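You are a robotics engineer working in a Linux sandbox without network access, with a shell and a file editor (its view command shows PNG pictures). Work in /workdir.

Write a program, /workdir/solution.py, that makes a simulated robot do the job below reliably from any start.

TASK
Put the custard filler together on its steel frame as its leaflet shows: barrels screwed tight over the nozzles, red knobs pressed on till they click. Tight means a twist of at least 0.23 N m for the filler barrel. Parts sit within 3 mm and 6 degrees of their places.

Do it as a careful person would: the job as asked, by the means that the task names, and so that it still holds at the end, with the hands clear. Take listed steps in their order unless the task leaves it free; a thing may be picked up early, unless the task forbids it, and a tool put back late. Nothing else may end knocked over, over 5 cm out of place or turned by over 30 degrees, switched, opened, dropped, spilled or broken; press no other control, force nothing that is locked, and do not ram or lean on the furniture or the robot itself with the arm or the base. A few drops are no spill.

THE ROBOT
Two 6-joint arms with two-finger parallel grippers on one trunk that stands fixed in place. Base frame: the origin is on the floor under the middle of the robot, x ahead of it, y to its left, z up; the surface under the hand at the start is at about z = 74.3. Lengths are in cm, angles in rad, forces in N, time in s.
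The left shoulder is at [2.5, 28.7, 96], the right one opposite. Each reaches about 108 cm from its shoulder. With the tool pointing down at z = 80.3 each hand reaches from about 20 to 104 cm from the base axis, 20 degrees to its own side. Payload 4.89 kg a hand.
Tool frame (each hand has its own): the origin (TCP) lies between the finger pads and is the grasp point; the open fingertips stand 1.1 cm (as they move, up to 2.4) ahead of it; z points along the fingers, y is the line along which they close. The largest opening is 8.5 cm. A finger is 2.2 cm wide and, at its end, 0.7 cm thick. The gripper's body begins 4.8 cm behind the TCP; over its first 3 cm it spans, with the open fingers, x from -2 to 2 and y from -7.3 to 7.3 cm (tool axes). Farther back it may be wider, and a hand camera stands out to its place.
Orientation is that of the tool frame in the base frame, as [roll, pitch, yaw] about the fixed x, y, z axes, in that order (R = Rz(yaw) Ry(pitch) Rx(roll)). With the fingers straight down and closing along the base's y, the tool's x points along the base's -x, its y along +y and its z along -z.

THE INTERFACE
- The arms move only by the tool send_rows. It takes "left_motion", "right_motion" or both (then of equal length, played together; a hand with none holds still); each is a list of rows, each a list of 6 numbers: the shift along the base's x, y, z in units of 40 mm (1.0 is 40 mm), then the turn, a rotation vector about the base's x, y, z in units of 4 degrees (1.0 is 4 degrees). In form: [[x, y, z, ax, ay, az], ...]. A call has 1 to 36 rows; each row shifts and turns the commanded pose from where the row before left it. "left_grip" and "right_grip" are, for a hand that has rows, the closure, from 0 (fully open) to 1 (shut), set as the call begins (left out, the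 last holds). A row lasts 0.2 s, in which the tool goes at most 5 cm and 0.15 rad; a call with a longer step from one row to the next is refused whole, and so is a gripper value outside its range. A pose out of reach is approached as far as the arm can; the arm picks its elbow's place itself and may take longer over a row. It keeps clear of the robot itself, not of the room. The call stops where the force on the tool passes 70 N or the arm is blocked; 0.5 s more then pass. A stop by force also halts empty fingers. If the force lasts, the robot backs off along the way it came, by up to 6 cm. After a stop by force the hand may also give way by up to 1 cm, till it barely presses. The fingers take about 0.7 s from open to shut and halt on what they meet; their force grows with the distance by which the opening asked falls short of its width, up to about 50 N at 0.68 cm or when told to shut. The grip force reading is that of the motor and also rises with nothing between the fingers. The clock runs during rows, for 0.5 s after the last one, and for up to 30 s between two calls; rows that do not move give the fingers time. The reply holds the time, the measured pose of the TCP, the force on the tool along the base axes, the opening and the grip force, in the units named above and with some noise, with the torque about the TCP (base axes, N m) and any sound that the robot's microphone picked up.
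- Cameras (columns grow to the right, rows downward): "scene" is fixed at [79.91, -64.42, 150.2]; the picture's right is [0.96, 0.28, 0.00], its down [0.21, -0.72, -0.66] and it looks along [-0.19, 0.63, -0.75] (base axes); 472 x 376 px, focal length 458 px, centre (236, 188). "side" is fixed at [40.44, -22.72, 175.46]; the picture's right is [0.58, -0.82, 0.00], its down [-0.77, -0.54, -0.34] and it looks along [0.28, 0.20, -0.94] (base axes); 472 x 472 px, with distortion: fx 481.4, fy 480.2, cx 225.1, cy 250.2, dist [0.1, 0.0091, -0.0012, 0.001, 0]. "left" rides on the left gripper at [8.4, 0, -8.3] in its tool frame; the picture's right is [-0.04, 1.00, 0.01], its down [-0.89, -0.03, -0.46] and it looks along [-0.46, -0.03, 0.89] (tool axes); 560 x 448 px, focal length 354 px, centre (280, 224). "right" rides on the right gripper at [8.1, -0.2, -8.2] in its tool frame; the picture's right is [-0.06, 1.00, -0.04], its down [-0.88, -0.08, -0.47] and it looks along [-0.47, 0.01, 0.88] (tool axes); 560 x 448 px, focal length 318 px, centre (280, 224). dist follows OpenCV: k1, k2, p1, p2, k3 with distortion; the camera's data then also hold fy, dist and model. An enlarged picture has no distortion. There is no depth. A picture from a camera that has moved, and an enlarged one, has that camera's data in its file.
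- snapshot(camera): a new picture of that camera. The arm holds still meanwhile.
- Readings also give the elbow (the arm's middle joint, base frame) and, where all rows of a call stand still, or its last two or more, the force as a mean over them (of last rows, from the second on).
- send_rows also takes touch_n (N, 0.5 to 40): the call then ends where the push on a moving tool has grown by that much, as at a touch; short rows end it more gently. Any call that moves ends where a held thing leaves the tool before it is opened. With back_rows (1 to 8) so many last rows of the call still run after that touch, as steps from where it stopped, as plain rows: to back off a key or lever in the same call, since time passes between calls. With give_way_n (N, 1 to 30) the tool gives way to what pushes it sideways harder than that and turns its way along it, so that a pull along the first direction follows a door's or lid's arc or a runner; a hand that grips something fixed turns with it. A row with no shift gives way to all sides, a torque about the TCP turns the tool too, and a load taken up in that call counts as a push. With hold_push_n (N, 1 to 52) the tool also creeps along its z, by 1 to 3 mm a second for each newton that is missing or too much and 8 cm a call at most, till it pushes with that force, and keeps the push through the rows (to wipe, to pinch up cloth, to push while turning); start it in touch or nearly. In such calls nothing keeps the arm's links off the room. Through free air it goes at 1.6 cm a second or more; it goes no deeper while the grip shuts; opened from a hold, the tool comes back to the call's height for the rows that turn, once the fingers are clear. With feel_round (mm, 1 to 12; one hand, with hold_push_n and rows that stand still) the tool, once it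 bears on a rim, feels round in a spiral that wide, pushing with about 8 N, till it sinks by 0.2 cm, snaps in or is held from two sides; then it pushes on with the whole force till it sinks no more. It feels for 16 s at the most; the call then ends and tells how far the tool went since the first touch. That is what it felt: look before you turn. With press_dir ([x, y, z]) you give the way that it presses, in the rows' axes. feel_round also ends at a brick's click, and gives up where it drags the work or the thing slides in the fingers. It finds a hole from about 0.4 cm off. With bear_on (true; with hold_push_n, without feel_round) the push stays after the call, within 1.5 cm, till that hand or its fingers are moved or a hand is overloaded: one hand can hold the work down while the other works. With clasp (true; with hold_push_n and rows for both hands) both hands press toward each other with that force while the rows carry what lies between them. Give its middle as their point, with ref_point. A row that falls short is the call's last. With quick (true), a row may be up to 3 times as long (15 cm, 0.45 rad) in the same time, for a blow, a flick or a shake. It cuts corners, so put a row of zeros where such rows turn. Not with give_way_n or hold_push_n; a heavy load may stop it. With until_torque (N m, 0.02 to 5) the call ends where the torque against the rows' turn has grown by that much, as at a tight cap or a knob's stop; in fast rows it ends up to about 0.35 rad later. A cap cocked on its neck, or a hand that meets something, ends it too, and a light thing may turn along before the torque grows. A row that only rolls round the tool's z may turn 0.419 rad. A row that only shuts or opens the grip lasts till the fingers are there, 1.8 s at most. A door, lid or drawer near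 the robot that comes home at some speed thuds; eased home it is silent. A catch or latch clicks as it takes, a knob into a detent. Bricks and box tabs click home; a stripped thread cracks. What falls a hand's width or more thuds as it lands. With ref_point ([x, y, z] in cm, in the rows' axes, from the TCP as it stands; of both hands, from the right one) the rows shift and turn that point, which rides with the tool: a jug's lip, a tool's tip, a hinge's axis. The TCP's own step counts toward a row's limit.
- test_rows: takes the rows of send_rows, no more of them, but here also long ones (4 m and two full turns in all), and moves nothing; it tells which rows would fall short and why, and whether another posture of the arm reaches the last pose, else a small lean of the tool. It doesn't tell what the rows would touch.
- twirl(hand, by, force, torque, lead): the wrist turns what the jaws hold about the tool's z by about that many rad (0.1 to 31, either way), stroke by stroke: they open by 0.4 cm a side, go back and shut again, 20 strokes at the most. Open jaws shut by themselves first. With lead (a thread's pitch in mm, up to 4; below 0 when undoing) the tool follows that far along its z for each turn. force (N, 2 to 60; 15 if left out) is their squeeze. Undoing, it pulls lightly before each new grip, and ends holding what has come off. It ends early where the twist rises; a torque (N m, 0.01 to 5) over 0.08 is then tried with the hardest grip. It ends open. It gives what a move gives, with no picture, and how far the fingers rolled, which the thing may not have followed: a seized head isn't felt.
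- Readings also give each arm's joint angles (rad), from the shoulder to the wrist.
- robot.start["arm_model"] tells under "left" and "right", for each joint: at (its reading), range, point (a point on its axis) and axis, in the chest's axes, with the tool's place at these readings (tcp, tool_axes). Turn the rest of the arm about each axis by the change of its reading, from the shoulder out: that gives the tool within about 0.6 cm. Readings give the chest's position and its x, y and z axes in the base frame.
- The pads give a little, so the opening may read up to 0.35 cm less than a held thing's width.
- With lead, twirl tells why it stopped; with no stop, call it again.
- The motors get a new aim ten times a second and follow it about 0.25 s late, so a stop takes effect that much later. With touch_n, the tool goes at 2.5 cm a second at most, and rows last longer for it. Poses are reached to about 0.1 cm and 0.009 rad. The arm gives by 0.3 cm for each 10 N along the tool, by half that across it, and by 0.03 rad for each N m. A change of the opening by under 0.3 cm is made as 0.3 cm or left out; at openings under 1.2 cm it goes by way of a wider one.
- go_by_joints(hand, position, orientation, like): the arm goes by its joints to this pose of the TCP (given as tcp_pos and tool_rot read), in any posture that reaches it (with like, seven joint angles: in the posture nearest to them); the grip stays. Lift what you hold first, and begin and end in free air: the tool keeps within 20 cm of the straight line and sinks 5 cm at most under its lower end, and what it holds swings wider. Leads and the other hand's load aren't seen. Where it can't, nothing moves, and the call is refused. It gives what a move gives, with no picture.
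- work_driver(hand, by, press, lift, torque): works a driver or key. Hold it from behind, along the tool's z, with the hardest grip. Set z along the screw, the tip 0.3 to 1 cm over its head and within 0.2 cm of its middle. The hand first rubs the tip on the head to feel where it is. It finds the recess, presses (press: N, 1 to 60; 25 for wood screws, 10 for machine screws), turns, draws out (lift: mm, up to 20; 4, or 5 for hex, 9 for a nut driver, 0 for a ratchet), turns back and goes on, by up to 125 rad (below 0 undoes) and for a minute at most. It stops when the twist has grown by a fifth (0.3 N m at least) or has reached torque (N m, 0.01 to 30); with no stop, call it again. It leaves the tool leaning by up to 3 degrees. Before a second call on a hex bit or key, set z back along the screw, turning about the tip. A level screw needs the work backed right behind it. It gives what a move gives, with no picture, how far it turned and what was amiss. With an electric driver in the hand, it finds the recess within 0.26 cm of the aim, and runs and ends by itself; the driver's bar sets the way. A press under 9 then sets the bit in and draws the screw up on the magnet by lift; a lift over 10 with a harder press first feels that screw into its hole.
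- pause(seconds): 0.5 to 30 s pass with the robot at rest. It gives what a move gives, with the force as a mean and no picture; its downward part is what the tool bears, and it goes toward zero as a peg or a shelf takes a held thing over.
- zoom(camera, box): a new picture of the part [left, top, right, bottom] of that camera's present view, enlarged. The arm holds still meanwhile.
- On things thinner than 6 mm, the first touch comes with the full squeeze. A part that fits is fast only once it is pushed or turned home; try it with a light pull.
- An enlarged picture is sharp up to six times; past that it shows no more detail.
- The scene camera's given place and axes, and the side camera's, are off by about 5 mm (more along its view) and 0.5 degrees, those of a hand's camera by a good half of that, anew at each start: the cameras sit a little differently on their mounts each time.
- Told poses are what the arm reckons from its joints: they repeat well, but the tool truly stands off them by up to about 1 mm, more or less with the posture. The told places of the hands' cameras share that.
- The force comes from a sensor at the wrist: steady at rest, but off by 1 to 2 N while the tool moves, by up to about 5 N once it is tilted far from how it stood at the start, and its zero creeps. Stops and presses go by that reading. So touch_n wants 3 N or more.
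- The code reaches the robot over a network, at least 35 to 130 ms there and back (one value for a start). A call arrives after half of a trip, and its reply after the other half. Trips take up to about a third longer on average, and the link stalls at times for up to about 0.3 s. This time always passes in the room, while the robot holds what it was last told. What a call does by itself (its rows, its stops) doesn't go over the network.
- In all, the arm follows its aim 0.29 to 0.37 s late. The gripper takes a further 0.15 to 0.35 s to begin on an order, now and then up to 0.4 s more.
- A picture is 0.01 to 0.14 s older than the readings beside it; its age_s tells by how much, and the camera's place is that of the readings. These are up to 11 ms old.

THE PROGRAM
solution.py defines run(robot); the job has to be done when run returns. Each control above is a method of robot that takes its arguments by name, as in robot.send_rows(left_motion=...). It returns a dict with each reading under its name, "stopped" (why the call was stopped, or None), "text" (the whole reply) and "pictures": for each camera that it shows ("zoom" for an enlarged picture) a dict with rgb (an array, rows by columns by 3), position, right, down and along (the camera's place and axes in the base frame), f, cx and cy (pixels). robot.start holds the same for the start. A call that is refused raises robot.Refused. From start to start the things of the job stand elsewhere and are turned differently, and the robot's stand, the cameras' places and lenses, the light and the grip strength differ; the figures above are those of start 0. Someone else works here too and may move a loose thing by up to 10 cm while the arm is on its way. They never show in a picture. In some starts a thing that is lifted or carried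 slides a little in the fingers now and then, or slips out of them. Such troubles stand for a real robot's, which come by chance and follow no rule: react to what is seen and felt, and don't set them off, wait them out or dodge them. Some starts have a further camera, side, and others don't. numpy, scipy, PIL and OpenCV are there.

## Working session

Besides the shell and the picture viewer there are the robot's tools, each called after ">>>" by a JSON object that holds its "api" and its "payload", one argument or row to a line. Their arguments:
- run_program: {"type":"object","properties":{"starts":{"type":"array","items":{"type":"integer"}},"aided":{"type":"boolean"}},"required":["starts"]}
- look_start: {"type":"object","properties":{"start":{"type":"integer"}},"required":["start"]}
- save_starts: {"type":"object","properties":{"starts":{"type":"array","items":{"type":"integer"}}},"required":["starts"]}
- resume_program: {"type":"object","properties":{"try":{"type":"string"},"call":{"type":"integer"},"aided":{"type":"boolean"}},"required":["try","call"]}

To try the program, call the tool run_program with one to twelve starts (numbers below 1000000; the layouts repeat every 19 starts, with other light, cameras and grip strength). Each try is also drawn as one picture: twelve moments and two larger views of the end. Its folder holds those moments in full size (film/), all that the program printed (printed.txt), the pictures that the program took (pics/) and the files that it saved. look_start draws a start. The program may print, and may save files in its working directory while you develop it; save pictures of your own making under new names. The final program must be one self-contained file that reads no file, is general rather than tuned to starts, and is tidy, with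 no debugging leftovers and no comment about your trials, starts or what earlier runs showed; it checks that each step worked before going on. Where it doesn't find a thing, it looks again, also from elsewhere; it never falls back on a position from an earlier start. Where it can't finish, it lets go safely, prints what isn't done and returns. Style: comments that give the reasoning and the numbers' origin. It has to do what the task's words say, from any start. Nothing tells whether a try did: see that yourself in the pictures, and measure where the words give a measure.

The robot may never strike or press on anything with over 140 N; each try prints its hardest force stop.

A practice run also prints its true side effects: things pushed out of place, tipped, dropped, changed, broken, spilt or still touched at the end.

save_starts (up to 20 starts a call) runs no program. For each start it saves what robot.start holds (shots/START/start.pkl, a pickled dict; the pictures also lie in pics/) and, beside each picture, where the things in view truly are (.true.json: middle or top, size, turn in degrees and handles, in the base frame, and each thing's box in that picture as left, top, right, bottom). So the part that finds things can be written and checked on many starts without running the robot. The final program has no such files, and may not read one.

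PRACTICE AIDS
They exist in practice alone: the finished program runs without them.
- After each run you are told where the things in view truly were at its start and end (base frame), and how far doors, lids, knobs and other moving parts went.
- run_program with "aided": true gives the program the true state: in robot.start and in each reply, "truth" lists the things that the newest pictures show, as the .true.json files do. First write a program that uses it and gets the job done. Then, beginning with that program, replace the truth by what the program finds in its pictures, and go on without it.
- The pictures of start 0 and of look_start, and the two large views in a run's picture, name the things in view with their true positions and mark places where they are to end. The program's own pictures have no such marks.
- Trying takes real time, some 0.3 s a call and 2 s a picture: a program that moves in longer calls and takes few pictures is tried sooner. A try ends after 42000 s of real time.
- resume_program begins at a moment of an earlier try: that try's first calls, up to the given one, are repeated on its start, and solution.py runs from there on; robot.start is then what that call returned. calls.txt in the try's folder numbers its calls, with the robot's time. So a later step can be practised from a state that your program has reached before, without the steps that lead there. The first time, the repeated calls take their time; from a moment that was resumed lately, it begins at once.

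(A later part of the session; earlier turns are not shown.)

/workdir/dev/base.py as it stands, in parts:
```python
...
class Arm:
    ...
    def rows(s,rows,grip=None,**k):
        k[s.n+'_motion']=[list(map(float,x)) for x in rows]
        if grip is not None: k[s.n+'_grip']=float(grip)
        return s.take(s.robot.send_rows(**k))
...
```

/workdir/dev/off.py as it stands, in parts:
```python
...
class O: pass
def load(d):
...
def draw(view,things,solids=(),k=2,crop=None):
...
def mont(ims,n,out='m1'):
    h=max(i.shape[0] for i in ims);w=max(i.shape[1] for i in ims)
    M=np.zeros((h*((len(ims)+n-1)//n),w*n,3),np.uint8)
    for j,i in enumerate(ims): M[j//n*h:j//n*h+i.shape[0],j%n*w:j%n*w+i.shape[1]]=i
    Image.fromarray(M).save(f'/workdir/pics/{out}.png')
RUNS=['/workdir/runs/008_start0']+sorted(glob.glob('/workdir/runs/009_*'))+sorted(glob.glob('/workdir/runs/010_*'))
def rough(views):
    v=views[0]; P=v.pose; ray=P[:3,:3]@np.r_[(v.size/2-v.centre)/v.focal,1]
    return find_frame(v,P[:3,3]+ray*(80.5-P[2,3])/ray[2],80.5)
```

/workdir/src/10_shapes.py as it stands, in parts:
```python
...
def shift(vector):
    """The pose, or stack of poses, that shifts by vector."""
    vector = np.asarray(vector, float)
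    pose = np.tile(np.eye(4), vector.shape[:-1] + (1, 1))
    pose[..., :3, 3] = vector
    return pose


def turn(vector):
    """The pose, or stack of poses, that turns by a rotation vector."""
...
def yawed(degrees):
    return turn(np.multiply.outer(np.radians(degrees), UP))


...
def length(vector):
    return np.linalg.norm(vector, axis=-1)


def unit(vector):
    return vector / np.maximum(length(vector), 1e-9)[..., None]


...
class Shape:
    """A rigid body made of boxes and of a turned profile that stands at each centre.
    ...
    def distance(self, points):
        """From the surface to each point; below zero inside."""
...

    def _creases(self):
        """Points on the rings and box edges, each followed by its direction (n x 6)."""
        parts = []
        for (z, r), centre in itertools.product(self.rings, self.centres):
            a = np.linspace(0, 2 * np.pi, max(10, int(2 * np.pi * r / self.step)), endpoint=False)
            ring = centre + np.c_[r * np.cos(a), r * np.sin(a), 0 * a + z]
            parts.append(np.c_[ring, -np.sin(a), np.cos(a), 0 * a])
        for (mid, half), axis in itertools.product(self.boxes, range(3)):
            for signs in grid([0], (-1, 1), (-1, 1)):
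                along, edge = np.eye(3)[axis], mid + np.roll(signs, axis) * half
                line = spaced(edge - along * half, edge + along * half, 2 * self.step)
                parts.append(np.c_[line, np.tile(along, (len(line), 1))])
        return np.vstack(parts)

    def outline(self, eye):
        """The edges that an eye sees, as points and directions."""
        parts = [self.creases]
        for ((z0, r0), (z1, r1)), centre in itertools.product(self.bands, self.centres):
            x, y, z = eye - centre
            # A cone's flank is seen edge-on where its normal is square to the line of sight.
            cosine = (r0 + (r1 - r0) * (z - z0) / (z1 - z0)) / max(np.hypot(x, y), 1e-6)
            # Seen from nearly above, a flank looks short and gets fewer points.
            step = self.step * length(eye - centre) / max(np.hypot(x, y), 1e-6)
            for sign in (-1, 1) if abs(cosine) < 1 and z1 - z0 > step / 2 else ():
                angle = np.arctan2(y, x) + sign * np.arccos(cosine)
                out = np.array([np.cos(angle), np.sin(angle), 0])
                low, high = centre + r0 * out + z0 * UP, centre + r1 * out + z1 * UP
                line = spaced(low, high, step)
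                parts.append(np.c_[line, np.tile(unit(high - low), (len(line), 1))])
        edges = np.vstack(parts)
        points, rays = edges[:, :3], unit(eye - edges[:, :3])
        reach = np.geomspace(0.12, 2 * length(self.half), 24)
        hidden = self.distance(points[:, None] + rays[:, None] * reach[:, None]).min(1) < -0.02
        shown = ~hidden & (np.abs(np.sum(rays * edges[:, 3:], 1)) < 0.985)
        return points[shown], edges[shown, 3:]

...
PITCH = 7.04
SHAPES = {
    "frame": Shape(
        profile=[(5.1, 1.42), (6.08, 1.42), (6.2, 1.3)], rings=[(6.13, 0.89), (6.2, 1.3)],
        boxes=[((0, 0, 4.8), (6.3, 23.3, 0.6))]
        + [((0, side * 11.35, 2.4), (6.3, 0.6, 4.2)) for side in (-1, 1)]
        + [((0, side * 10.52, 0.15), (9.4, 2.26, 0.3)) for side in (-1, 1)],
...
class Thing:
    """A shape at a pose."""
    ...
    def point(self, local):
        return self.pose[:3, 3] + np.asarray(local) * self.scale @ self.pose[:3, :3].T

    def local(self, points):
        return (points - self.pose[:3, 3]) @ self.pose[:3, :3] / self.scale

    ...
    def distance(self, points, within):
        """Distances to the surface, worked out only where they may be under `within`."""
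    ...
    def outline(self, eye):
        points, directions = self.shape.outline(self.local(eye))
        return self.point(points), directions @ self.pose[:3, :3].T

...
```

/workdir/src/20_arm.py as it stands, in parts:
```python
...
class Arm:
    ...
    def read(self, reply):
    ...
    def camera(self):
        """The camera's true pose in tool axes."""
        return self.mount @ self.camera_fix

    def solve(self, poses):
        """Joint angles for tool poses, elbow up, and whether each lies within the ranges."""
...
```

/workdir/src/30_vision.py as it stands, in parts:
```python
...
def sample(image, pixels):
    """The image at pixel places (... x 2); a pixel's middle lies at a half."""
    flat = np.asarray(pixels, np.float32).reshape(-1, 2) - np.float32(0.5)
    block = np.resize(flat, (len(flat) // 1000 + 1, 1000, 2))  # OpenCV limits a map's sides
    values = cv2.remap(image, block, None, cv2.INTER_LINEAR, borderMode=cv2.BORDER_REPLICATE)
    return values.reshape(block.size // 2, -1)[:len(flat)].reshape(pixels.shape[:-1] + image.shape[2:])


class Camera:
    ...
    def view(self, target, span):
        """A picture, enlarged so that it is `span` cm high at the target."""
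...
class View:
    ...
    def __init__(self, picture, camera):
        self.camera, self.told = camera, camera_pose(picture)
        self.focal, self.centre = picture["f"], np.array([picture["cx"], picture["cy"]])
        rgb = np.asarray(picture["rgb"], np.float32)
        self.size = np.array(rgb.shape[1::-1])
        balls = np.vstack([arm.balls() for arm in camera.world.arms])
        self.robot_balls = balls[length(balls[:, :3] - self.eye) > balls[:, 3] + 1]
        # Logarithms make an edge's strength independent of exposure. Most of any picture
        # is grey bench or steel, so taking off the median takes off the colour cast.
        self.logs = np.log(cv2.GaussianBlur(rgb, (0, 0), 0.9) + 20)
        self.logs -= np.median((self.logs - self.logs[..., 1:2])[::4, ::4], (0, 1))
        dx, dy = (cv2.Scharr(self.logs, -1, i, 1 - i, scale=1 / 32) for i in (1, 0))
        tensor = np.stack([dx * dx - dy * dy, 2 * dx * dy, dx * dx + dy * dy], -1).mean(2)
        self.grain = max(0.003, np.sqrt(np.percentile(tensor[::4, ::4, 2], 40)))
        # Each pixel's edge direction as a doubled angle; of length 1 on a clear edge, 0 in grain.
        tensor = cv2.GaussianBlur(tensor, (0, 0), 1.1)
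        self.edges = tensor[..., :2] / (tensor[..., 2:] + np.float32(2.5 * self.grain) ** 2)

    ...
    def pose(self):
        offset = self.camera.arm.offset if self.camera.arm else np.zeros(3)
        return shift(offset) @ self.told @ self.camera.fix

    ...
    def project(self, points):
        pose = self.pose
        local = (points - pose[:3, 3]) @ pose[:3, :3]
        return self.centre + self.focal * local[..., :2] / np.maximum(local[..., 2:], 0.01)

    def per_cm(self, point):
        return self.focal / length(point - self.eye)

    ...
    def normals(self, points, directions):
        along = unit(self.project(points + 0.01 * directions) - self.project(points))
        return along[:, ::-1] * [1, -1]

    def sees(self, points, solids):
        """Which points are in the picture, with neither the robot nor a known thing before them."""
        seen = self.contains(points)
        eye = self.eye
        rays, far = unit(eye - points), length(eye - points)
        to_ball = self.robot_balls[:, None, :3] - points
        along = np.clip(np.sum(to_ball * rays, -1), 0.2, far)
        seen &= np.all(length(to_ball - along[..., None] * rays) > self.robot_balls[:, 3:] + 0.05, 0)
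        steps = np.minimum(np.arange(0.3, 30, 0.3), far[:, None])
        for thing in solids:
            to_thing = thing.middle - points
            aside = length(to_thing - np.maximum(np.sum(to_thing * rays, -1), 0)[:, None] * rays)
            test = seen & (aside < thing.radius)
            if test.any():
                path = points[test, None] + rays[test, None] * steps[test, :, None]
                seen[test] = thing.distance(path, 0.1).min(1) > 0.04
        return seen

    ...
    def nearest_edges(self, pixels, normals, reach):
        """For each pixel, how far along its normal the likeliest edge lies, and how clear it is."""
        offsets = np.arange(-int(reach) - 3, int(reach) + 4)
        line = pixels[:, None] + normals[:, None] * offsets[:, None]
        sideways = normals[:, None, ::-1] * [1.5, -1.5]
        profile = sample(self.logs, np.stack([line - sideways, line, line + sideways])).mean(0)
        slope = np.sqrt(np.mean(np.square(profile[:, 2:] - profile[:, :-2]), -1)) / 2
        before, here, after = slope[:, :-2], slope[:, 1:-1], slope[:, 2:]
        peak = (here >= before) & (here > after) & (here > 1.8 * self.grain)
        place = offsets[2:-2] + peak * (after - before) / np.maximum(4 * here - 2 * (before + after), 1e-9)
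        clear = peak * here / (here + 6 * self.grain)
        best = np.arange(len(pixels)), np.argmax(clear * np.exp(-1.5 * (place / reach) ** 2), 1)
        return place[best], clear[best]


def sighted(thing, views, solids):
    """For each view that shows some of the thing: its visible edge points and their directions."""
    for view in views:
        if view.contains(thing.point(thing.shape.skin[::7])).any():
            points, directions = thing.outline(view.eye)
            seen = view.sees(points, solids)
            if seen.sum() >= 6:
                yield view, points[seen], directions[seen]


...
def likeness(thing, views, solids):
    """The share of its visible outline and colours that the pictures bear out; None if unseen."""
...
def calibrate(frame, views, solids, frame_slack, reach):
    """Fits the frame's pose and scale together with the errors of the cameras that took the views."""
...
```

View /workdir/pics/m1.png

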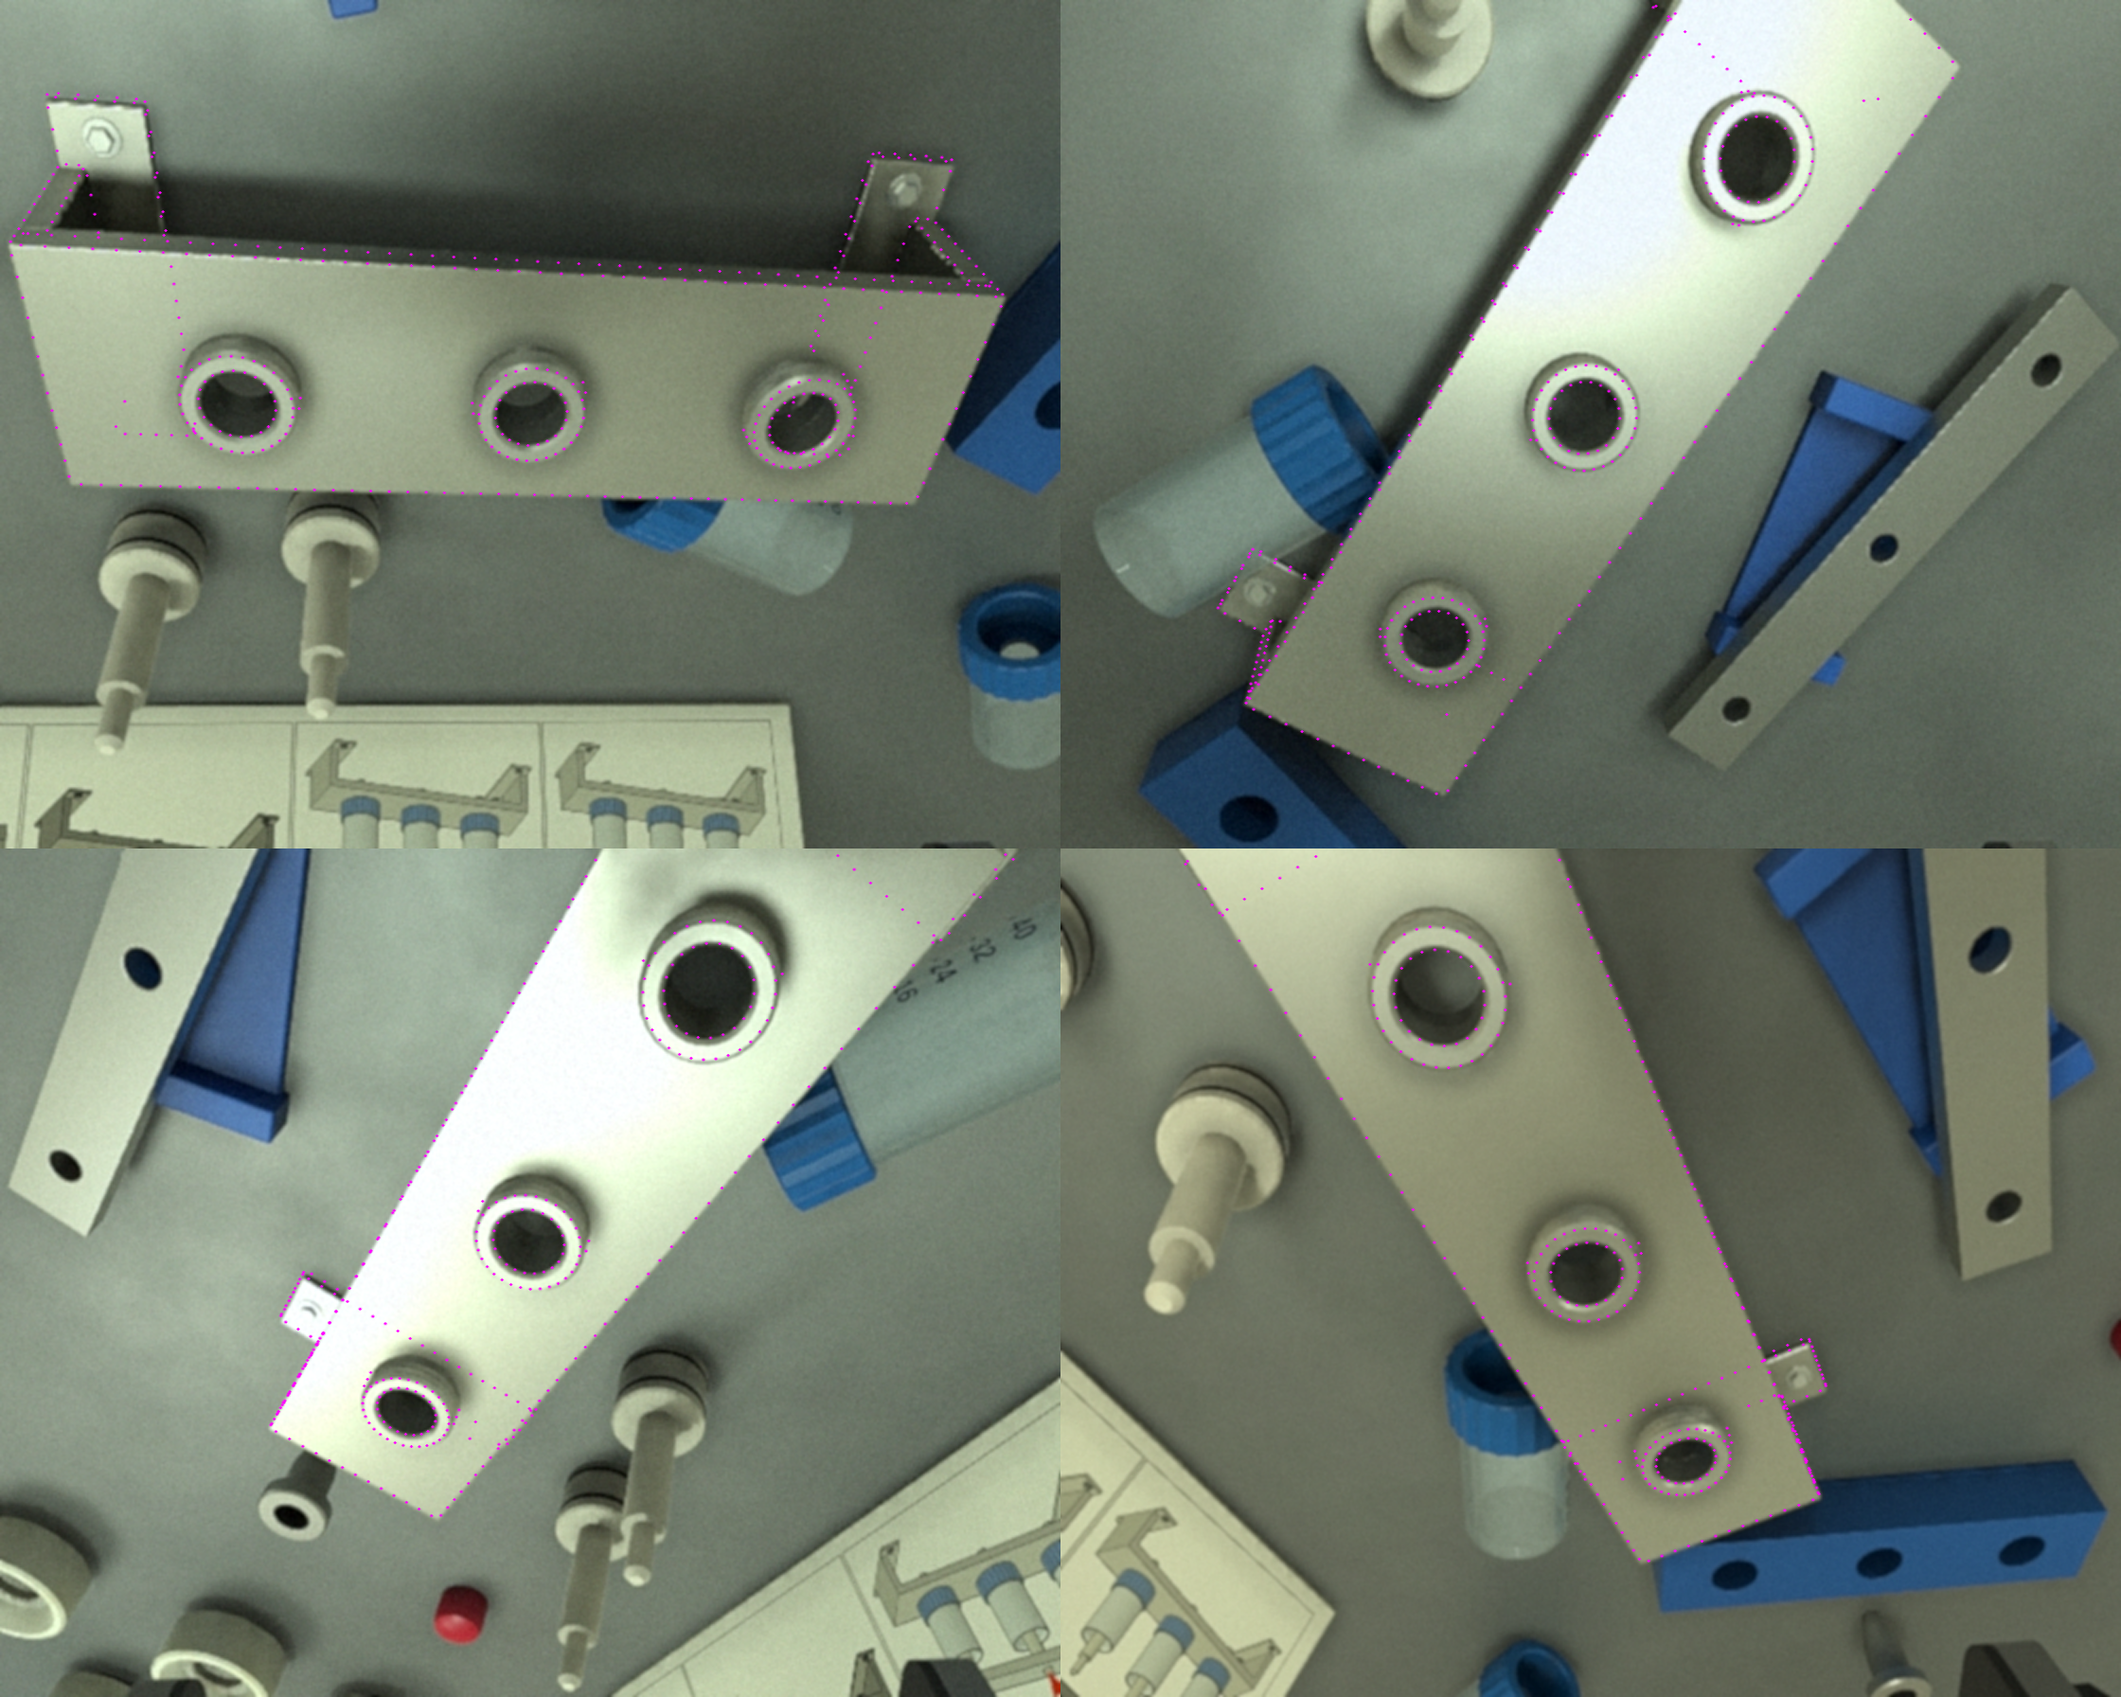

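```bash
cd /workdir && python3 - <<'E'
s=open('/workdir/src/10_shapes.py').read()
s=s.replace('''        reach = np.geomspace(0.12, 2 * length(self.half), 24)
        hidden = self.distance(points[:, None] + rays[:, None] * reach[:, None]).min(1) < -0.02
        shown = ~hidden & (np.abs(np.sum(rays * edges[:, 3:], 1)) < 0.985)
''','''        shown = ~self.hides(points, eye) & (np.abs(np.sum(rays * edges[:, 3:], 1)) < 0.985)
''')
s=s.replace('''    def _creases(self):''','''    def hides(self, points, eye):
        """Whether the line from each point to the eye cuts more than a hair into the body."""
        hair = 0.015
        rays = eye - points + 1e-9
        hidden = np.zeros(len(points), bool)
        for mid, half in self.boxes:
            faces = (mid + np.multiply.outer([-1, 1], half - hair)[:, None] - points) / rays
            hidden |= np.maximum(faces.min(0).max(1), 0) < np.minimum(faces.max(0).min(1), 1)
        for centre in self.centres if self.bands else ():
            z0, r0, z1, r1 = np.reshape(self.bands, (-1, 4)).T[:, :, None]
            (x, y, z), (dx, dy, dz) = (points - centre).T, rays.T
            slope = (r1 - r0) / (z1 - z0)
            r, dr = r0 - hair + slope * (z - z0), slope * dz
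            first, last = np.sort(np.clip([(z0 + hair - z) / dz, (z1 - hair - z) / dz], 0, 1), 0)
            # Along the ray, the squared distance from the axis less the squared radius is a parabola.
            vertex = (r * dr - x * dx - y * dy) / (dx * dx + dy * dy - dr * dr)
            t = np.array([first, last, np.clip(vertex, first, last)])
            hidden |= np.any((np.hypot(x + t * dx, y + t * dy) < r + t * dr) & (first < last), (0, 1))
        return hidden

    def _creases(self):''')
open('/workdir/src/10_shapes.py','w').write(s)
s=open('/workdir/src/30_vision.py').read()
s=s.replace('''        steps = np.minimum(np.arange(0.3, 30, 0.3), far[:, None])
''','')
s=s.replace('''                path = points[test, None] + rays[test, None] * steps[test, :, None]
                seen[test] = thing.distance(path, 0.1).min(1) > 0.04
''','''                seen[test] = ~thing.shape.hides(thing.local(points[test]), thing.local(eye))
''')
s=s.replace('''        profile = sample(self.logs, np.stack([line - sideways, line, line + sideways])).mean(0)
        slope = np.sqrt(np.mean(np.square(profile[:, 2:] - profile[:, :-2]), -1)) / 2
        before, here, after = slope[:, :-2], slope[:, 1:-1], slope[:, 2:]
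        peak = (here >= before) & (here > after) & (here > 1.8 * self.grain)
''','''        profile = sample(self.light, np.stack([line - sideways, line, line + sideways])).mean(0)
        slope = np.sqrt(np.mean(np.square(profile[:, 2:] - profile[:, :-2]), -1)) / 2
        before, here, after = slope[:, :-2], slope[:, 1:-1], slope[:, 2:]
        strength = here / profile[:, 2:-2].mean(-1) / self.grain
        peak = (here >= before) & (here > after) & (strength > 1.8)
''')
s=s.replace("clear = peak * here / (here + 6 * self.grain)","clear = peak * strength / (strength + 6)")
s=s.replace("        self.logs = np.log(cv2.GaussianBlur(rgb, (0, 0), 0.9) + 20)\n","        self.light = cv2.GaussianBlur(rgb, (0, 0), 0.8) + 20\n        self.logs = np.log(self.light)\n")
open('/workdir/src/30_vision.py','w').write(s)
E
cat > dev/t2.py <<'E'
from off import *
base=dict(bore=.89,borez=6.13,rim=1.33,rimz=6.17,boss=1.42,W=6.28,L=23.2,th=.5,leg=.6,fW=9.2,fin=9.4,fout=11.6,fz=.3)
def mk(p):
    g=O(); g.__dict__.update(p)
    return Shape(profile=[(5.1,g.boss),(6.05,g.boss),(min(g.rimz,g.borez),1.3)],rings=[(g.borez,g.bore),(g.rimz,g.rim),(5.1,g.boss)],
      boxes=[((0,0,5.1-g.th/2),(g.W,g.L,g.th))]+[((0,s*(g.L-g.leg)/2,(5.1-g.th+g.fz)/2),(g.W,g.leg,5.1-g.th-g.fz)) for s in(-1,1)]+[((0,s*(g.fin+g.fout)/2,g.fz-.15),(g.fW,g.fout-g.fin,.3)) for s in(-1,1)],centres=[(0,-PITCH),(0,0),(0,PITCH)])
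def dimfit(mk,base,items,extra,nextra,its=6):
    """items(p_extra)->[(thing,views,solids)]"""
    keys=list(base); p=np.r_[[base[k] for k in keys],np.zeros(nextra)]; p0=p.copy()
    def pts(p):
        sh=mk(dict(zip(keys,p))); out=[]
        for th,vs,so in items(p[len(keys):]):
            th.shape=sh
            for v in vs: out.append((th,v,so,v.pose))
        return sh,out
    for it in range(its):
        sh,S=pts(p); rows=[]
        for th,v,so,P in S:
            a,dd=th.outline(v.eye); m=v.sees(a,so); a,dd=a[m],dd[m]
            if len(a)<3: rows.append(None); continue
            px=v.project(a); n=v.normals(a,dd); pc=v.per_cm(th.middle); sp=max(2,pc*(.2 if it<2 else .1 if it<4 else .06))
            miss,cl=v.nearest_edges(px,n,sp); rows.append((th.local(a),px,n/pc,miss/pc,cl/(1+(2*miss/sp)**2)**2/(.03+.5/pc)**2))
        J=[]
        from scipy.spatial import cKDTree
        for k in range(len(p)):
            q=p.copy(); q[k]+=1e-4; sh,S=pts(q); col=[]
            for (th,v,so,P),r in zip(S,rows):
                if r is None: continue
                l=r[0]
                if k<len(keys):
                    b=sh.outline(th.local(v.eye))[0]; dist,i=cKDTree(b).query(l); l=np.where((dist<2e-3)[:,None],b[i],l)
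                col.append(np.sum((v.project(th.point(l))-r[1])*r[2],1)/1e-4)
            J.append(np.concatenate(col))
        J=np.array(J); w=np.concatenate([r[4] for r in rows if r]); e=np.concatenate([r[3] for r in rows if r]); pr=1/np.r_[[.1]*len(keys),extra]**2
        p+=np.linalg.solve(J*w@J.T+np.diag(pr),J*w@e-pr*(p-p0))
    sh,S=pts(p)
    return p,S
if __name__=='__main__':
  print(list(base)); A=[]
  for d in RUNS[int(sys.argv[1])::2]:
    SHAPES['frame']=mk(base)
    world,cams,views,T=load(d); fr=rough(views)
    L=[v for v in views if v.tag=='cal' and v.camera.name=='left']
    for vs,r in ((views[:1],.6),(views[:1]+L[:2],.8),(L,.6),(L,.3)): fr=calibrate(fr,vs,[],1,r)
    f0=cams['left'].fix; L=[v for v in views if v.camera.name=='left']
    def items(x):
        cams['left'].fix=f0@shift(x[5:8])@turn(x[8:11]/30)
        return [(Thing('frame',fr.pose@shift(x[:3])@yawed(x[3]),fr.scale+x[4]/10),L,[])]
    p,S=dimfit(mk,base,items,[1]*5+[.3]*6,11); th=S[0][0]
    kn=[t for t in T if t['name']=='red knob'][0]; bar=[t for t in T if t['name']=='push bar'][0]
    A.append(np.r_[p[:len(base)],max(bar['size'])/th.scale,kn['foot_top_z'][0]-th.pose[2,3]])
    print(d[-3:],round(th.scale,4),A[-1],round(likeness(th,L,[]),2),flush=True)
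  print(np.median(A,0).round(3).tolist())
E
cd dev; export OMP_NUM_THREADS=1 OPENBLAS_NUM_THREADS=1; (python3 t2.py 0 > /tmp/a.txt &  python3 t2.py 1 > /tmp/b.txt; wait); cat /tmp/a.txt /tmp/b.txt
```

```text
['bore', 'borez', 'rim', 'rimz', 'boss', 'W', 'L', 'th', 'leg', 'fW', 'fin', 'fout', 'fz']
rt0 1.0031 [ 0.91  6.13  1.29  6.21  1.37  6.36 23.4   0.08  0.74  9.24  9.45 11.65  0.44 18.24  0.11] 0.9
rt2 1.0572 [ 0.92  6.18  1.29  6.21  1.36  6.34 23.39  0.11  0.7   9.19  9.45 11.66  0.39 18.16  0.04] 0.9
rt4 1.0127 [ 0.93  6.19  1.29  6.24  1.37  6.32 23.39  0.08  0.71  9.17  9.46 11.63  0.45 18.17  0.13] 0.91
rt6 1.0477 [ 0.94  6.17  1.29  6.19  1.38  6.33 23.37  0.08  0.7   9.23  9.44 11.65  0.4  18.13  0.11] 0.93
rt8 1.0523 [ 0.91  6.11  1.29  6.22  1.37  6.34 23.39  0.09  0.69  9.2   9.46 11.64  0.45 18.15  0.01] 0.89
t10 0.9875 [ 0.92  6.17  1.28  6.19  1.38  6.34 23.37  0.09  0.69  9.21  9.44 11.64  0.45 18.23  0.09] 0.75
t12 1.0183 [ 0.92  6.12  1.29  6.19  1.38  6.34 23.41  0.06  0.71  9.22  9.44 11.66  0.41 18.17  0.05] 0.91
t14 1.0352 [ 0.92  6.13  1.29  6.22  1.38  6.33 23.39  0.07  0.68  9.23  9.45 11.65  0.39 18.16  0.08] 0.93
t16 1.0206 [ 0.93  6.14  1.29  6.21  1.38  6.31 23.38  0.07  0.69  9.2   9.44 11.66  0.32 18.13  0.12] 0.92
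t18 1.0489 [ 0.92  6.12  1.29  6.21  1.37  6.32 23.41  0.11  0.71  9.19  9.4  11.64  0.38 18.21 -0.01] 0.89
t23 1.0113 [ 0.92  6.18  1.29  6.24  1.37  6.34 23.4   0.12  0.72  9.2   9.45 11.64  0.45 18.19  0.11] 0.91
[0.922, 6.144, 1.289, 6.209, 1.373, 6.336, 23.39, 0.081, 0.701, 9.205, 9.445, 11.65, 0.411, 18.167, 0.091]
['bore', 'borez', 'rim', 'rimz', 'boss', 'W', 'L', 'th', 'leg', 'fW', 'fin', 'fout', 'fz']
rt1 1.0178 [ 0.93  6.12  1.29  6.2   1.38  6.33 23.39  0.09  0.71  9.23  9.46 11.65  0.38 18.18  0.01] 0.93
rt3 1.0383 [ 0.92  6.19  1.29  6.21  1.37  6.35 23.39  0.09  0.7   9.21  9.45 11.65  0.43 18.2   0.04] 0.9
rt5 1.0392 [ 0.93  6.14  1.29  6.22  1.38  6.34 23.39  0.07  0.68  9.22  9.46 11.66  0.4  18.19  0.04] 0.92
rt7 1.063 [ 0.92  6.09  1.29  6.21  1.38  6.32 23.39  0.08  0.67  9.23  9.46 11.68  0.34 18.25  0.07] 0.92
rt9 1.0278 [ 0.94  6.16  1.28  6.21  1.38  6.31 23.36  0.07  0.65  9.23  9.45 11.68  0.32 18.19  0.08] 0.94
t11 1.0155 [ 0.93  6.15  1.29  6.2   1.37  6.33 23.37  0.07  0.68  9.21  9.43 11.67  0.38 18.12  0.04] 0.93
t13 0.9988 [ 0.94  6.18  1.29  6.21  1.37  6.32 23.38  0.08  0.71  9.22  9.44 11.65  0.4  18.22  0.12] 0.93
t15 0.9887 [ 0.93  6.13  1.28  6.2   1.38  6.32 23.38  0.08  0.68  9.23  9.46 11.68  0.25 18.21 -0.17] 0.73
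t17 1.0154 [ 0.92  6.1   1.29  6.21  1.38  6.32 23.38  0.12  0.69  9.22  9.45 11.68  0.34 18.22  0.01] 0.92
t20 1.0172 [ 0.92  6.11  1.29  6.2   1.38  6.33 23.39  0.08  0.68  9.24  9.47 11.67  0.3  18.19 -0.04] 0.91
t27 1.0511 [ 0.92  6.16  1.3   6.22  1.37  6.36 23.43  0.06  0.71  9.24  9.44 11.67  0.42 18.17 -0.04] 0.91
[0.925, 6.14, 1.287, 6.208, 1.381, 6.328, 23.386, 0.08, 0.681, 9.225, 9.453, 11.669, 0.379, 18.194, 0.04]
```

```bash
cd /workdir && python3 - <<'E'
s=open('/workdir/src/30_vision.py').read()
s=s.replace('''            seen = view.sees(points, solids)
            if seen.sum() >= 6:
                yield view, points[seen], directions[seen]
''','''            # Edges under 3.5 pixels apart blur into one; only the one nearer the eye is kept.
            rays = unit(view.eye - points)
            across = unit(np.cross(directions, rays))
            aside, along, nearer = (axes @ points.T - np.sum(axes * points, 1)[:, None] for axes in
                                    (across, np.cross(rays, across), np.cross(across, directions)))
            blurred = np.any((np.abs(aside) < 3.5 / view.per_cm(thing.middle))
                             & (np.abs(along) < thing.shape.step) & (nearer > 0.12), 1)
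            seen = view.sees(points, solids) & ~blurred
            if seen.sum() >= 6:
                yield view, points[seen], directions[seen]
''')
open('/workdir/src/30_vision.py','w').write(s)
s=open('/workdir/dev/t2.py').read()
s=s.replace('''            a,dd=th.outline(v.eye); m=v.sees(a,so); a,dd=a[m],dd[m]
            if len(a)<3: rows.append(None); continue
''','''            ss=list(sighted(th,[v],so))
            if not ss: rows.append(None); continue
            _,a,dd=ss[0]
''').replace("(.2 if it<2 else .1 if it<4 else .06)","(.12 if it<2 else .06)")
s=s.replace("base=dict(bore=.89,borez=6.13,rim=1.33,rimz=6.17,boss=1.42,W=6.28,L=23.2,th=.5,leg=.6,fW=9.2,fin=9.4,fout=11.6,fz=.3)","base=dict(bore=.92,borez=6.14,rim=1.29,rimz=6.21,boss=1.38,W=6.33,L=23.39,th=.47,leg=.69,fW=9.21,fin=9.45,fout=11.66,fz=.4)")
s=s.replace("    print(d[-3:],","    if d[-3:]=='t15': mont([draw(v,[th],k=1.5) for v in L[2:4]],2)\n    print(d[-3:],")
open('/workdir/dev/t2.py','w').write(s)
E
cd dev; export OMP_NUM_THREADS=1 OPENBLAS_NUM_THREADS=1; (python3 t2.py 0 > /tmp/a.txt &  python3 t2.py 1 > /tmp/b.txt; wait); tail -n 8 /tmp/a.txt /tmp/b.txt
```

```text
==> /tmp/a.txt <==
rt8 1.0457 [ 0.92  6.19  1.28  6.29  1.33  6.32 23.48  0.47  0.69  9.31  9.45 11.67  0.39 18.27  0.36] 0.43
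t10 0.9856 [ 0.93  6.14  1.29  6.23  1.36  6.35 23.42  0.47  0.7   9.25  9.45 11.67  0.39 18.26  0.04] 0.95
t12 1.0183 [ 0.92  6.11  1.29  6.21  1.35  6.35 23.42  0.47  0.72  9.24  9.43 11.67  0.39 18.17  0.05] 0.94
t14 1.035 [ 0.93  6.12  1.29  6.24  1.35  6.34 23.4   0.46  0.7   9.24  9.45 11.66  0.38 18.16  0.09] 0.94
t16 1.0204 [ 0.94  6.13  1.29  6.23  1.35  6.32 23.38  0.49  0.71  9.2   9.45 11.65  0.37 18.13  0.13] 0.94
t18 1.0487 [ 0.93  6.13  1.29  6.24  1.34  6.33 23.43  0.49  0.72  9.2   9.4  11.64  0.41 18.21  0.02] 0.9
t23 1.0136 [ 0.91  6.13  1.28  6.23  1.34  6.35 23.4   0.47  0.69  9.23  9.47 11.68  0.28 18.15 -0.64] 0.64
[0.928, 6.131, 1.287, 6.232, 1.349, 6.342, 23.416, 0.47, 0.711, 9.239, 9.454, 11.668, 0.389, 18.177, 0.095]

==> /tmp/b.txt <==
rt9 1.0273 [ 0.95  6.18  1.28  6.23  1.35  6.32 23.38  0.47  0.68  9.22  9.46 11.64  0.39 18.2   0.1 ] 0.95
t11 1.0152 [ 0.93  6.15  1.29  6.22  1.35  6.34 23.39  0.45  0.71  9.23  9.44 11.65  0.4  18.12  0.06] 0.94
t13 0.9984 [ 0.94  6.15  1.29  6.23  1.34  6.33 23.4   0.46  0.72  9.22  9.45 11.65  0.42 18.23  0.14] 0.94
t15 0.99 [ 0.93  6.1   1.29  6.23  1.35  6.33 23.4   0.47  0.7   9.23  9.46 11.65  0.39 18.18  0.05] 0.95
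t17 1.015 [ 0.93  6.1   1.29  6.23  1.36  6.34 23.41  0.5   0.72  9.22  9.44 11.66  0.4  18.23  0.02] 0.94
t20 1.0169 [ 0.93  6.1   1.29  6.22  1.35  6.34 23.4   0.47  0.7   9.24  9.45 11.65  0.36 18.19 -0.03] 0.93
t27 1.0506 [ 0.92  6.15  1.3   6.23  1.35  6.37 23.44  0.47  0.72  9.26  9.44 11.67  0.4  18.18 -0.04] 0.93
[0.933, 6.137, 1.287, 6.229, 1.351, 6.338, 23.401, 0.47, 0.71, 9.229, 9.451, 11.654, 0.396, 18.192, 0.052]
```

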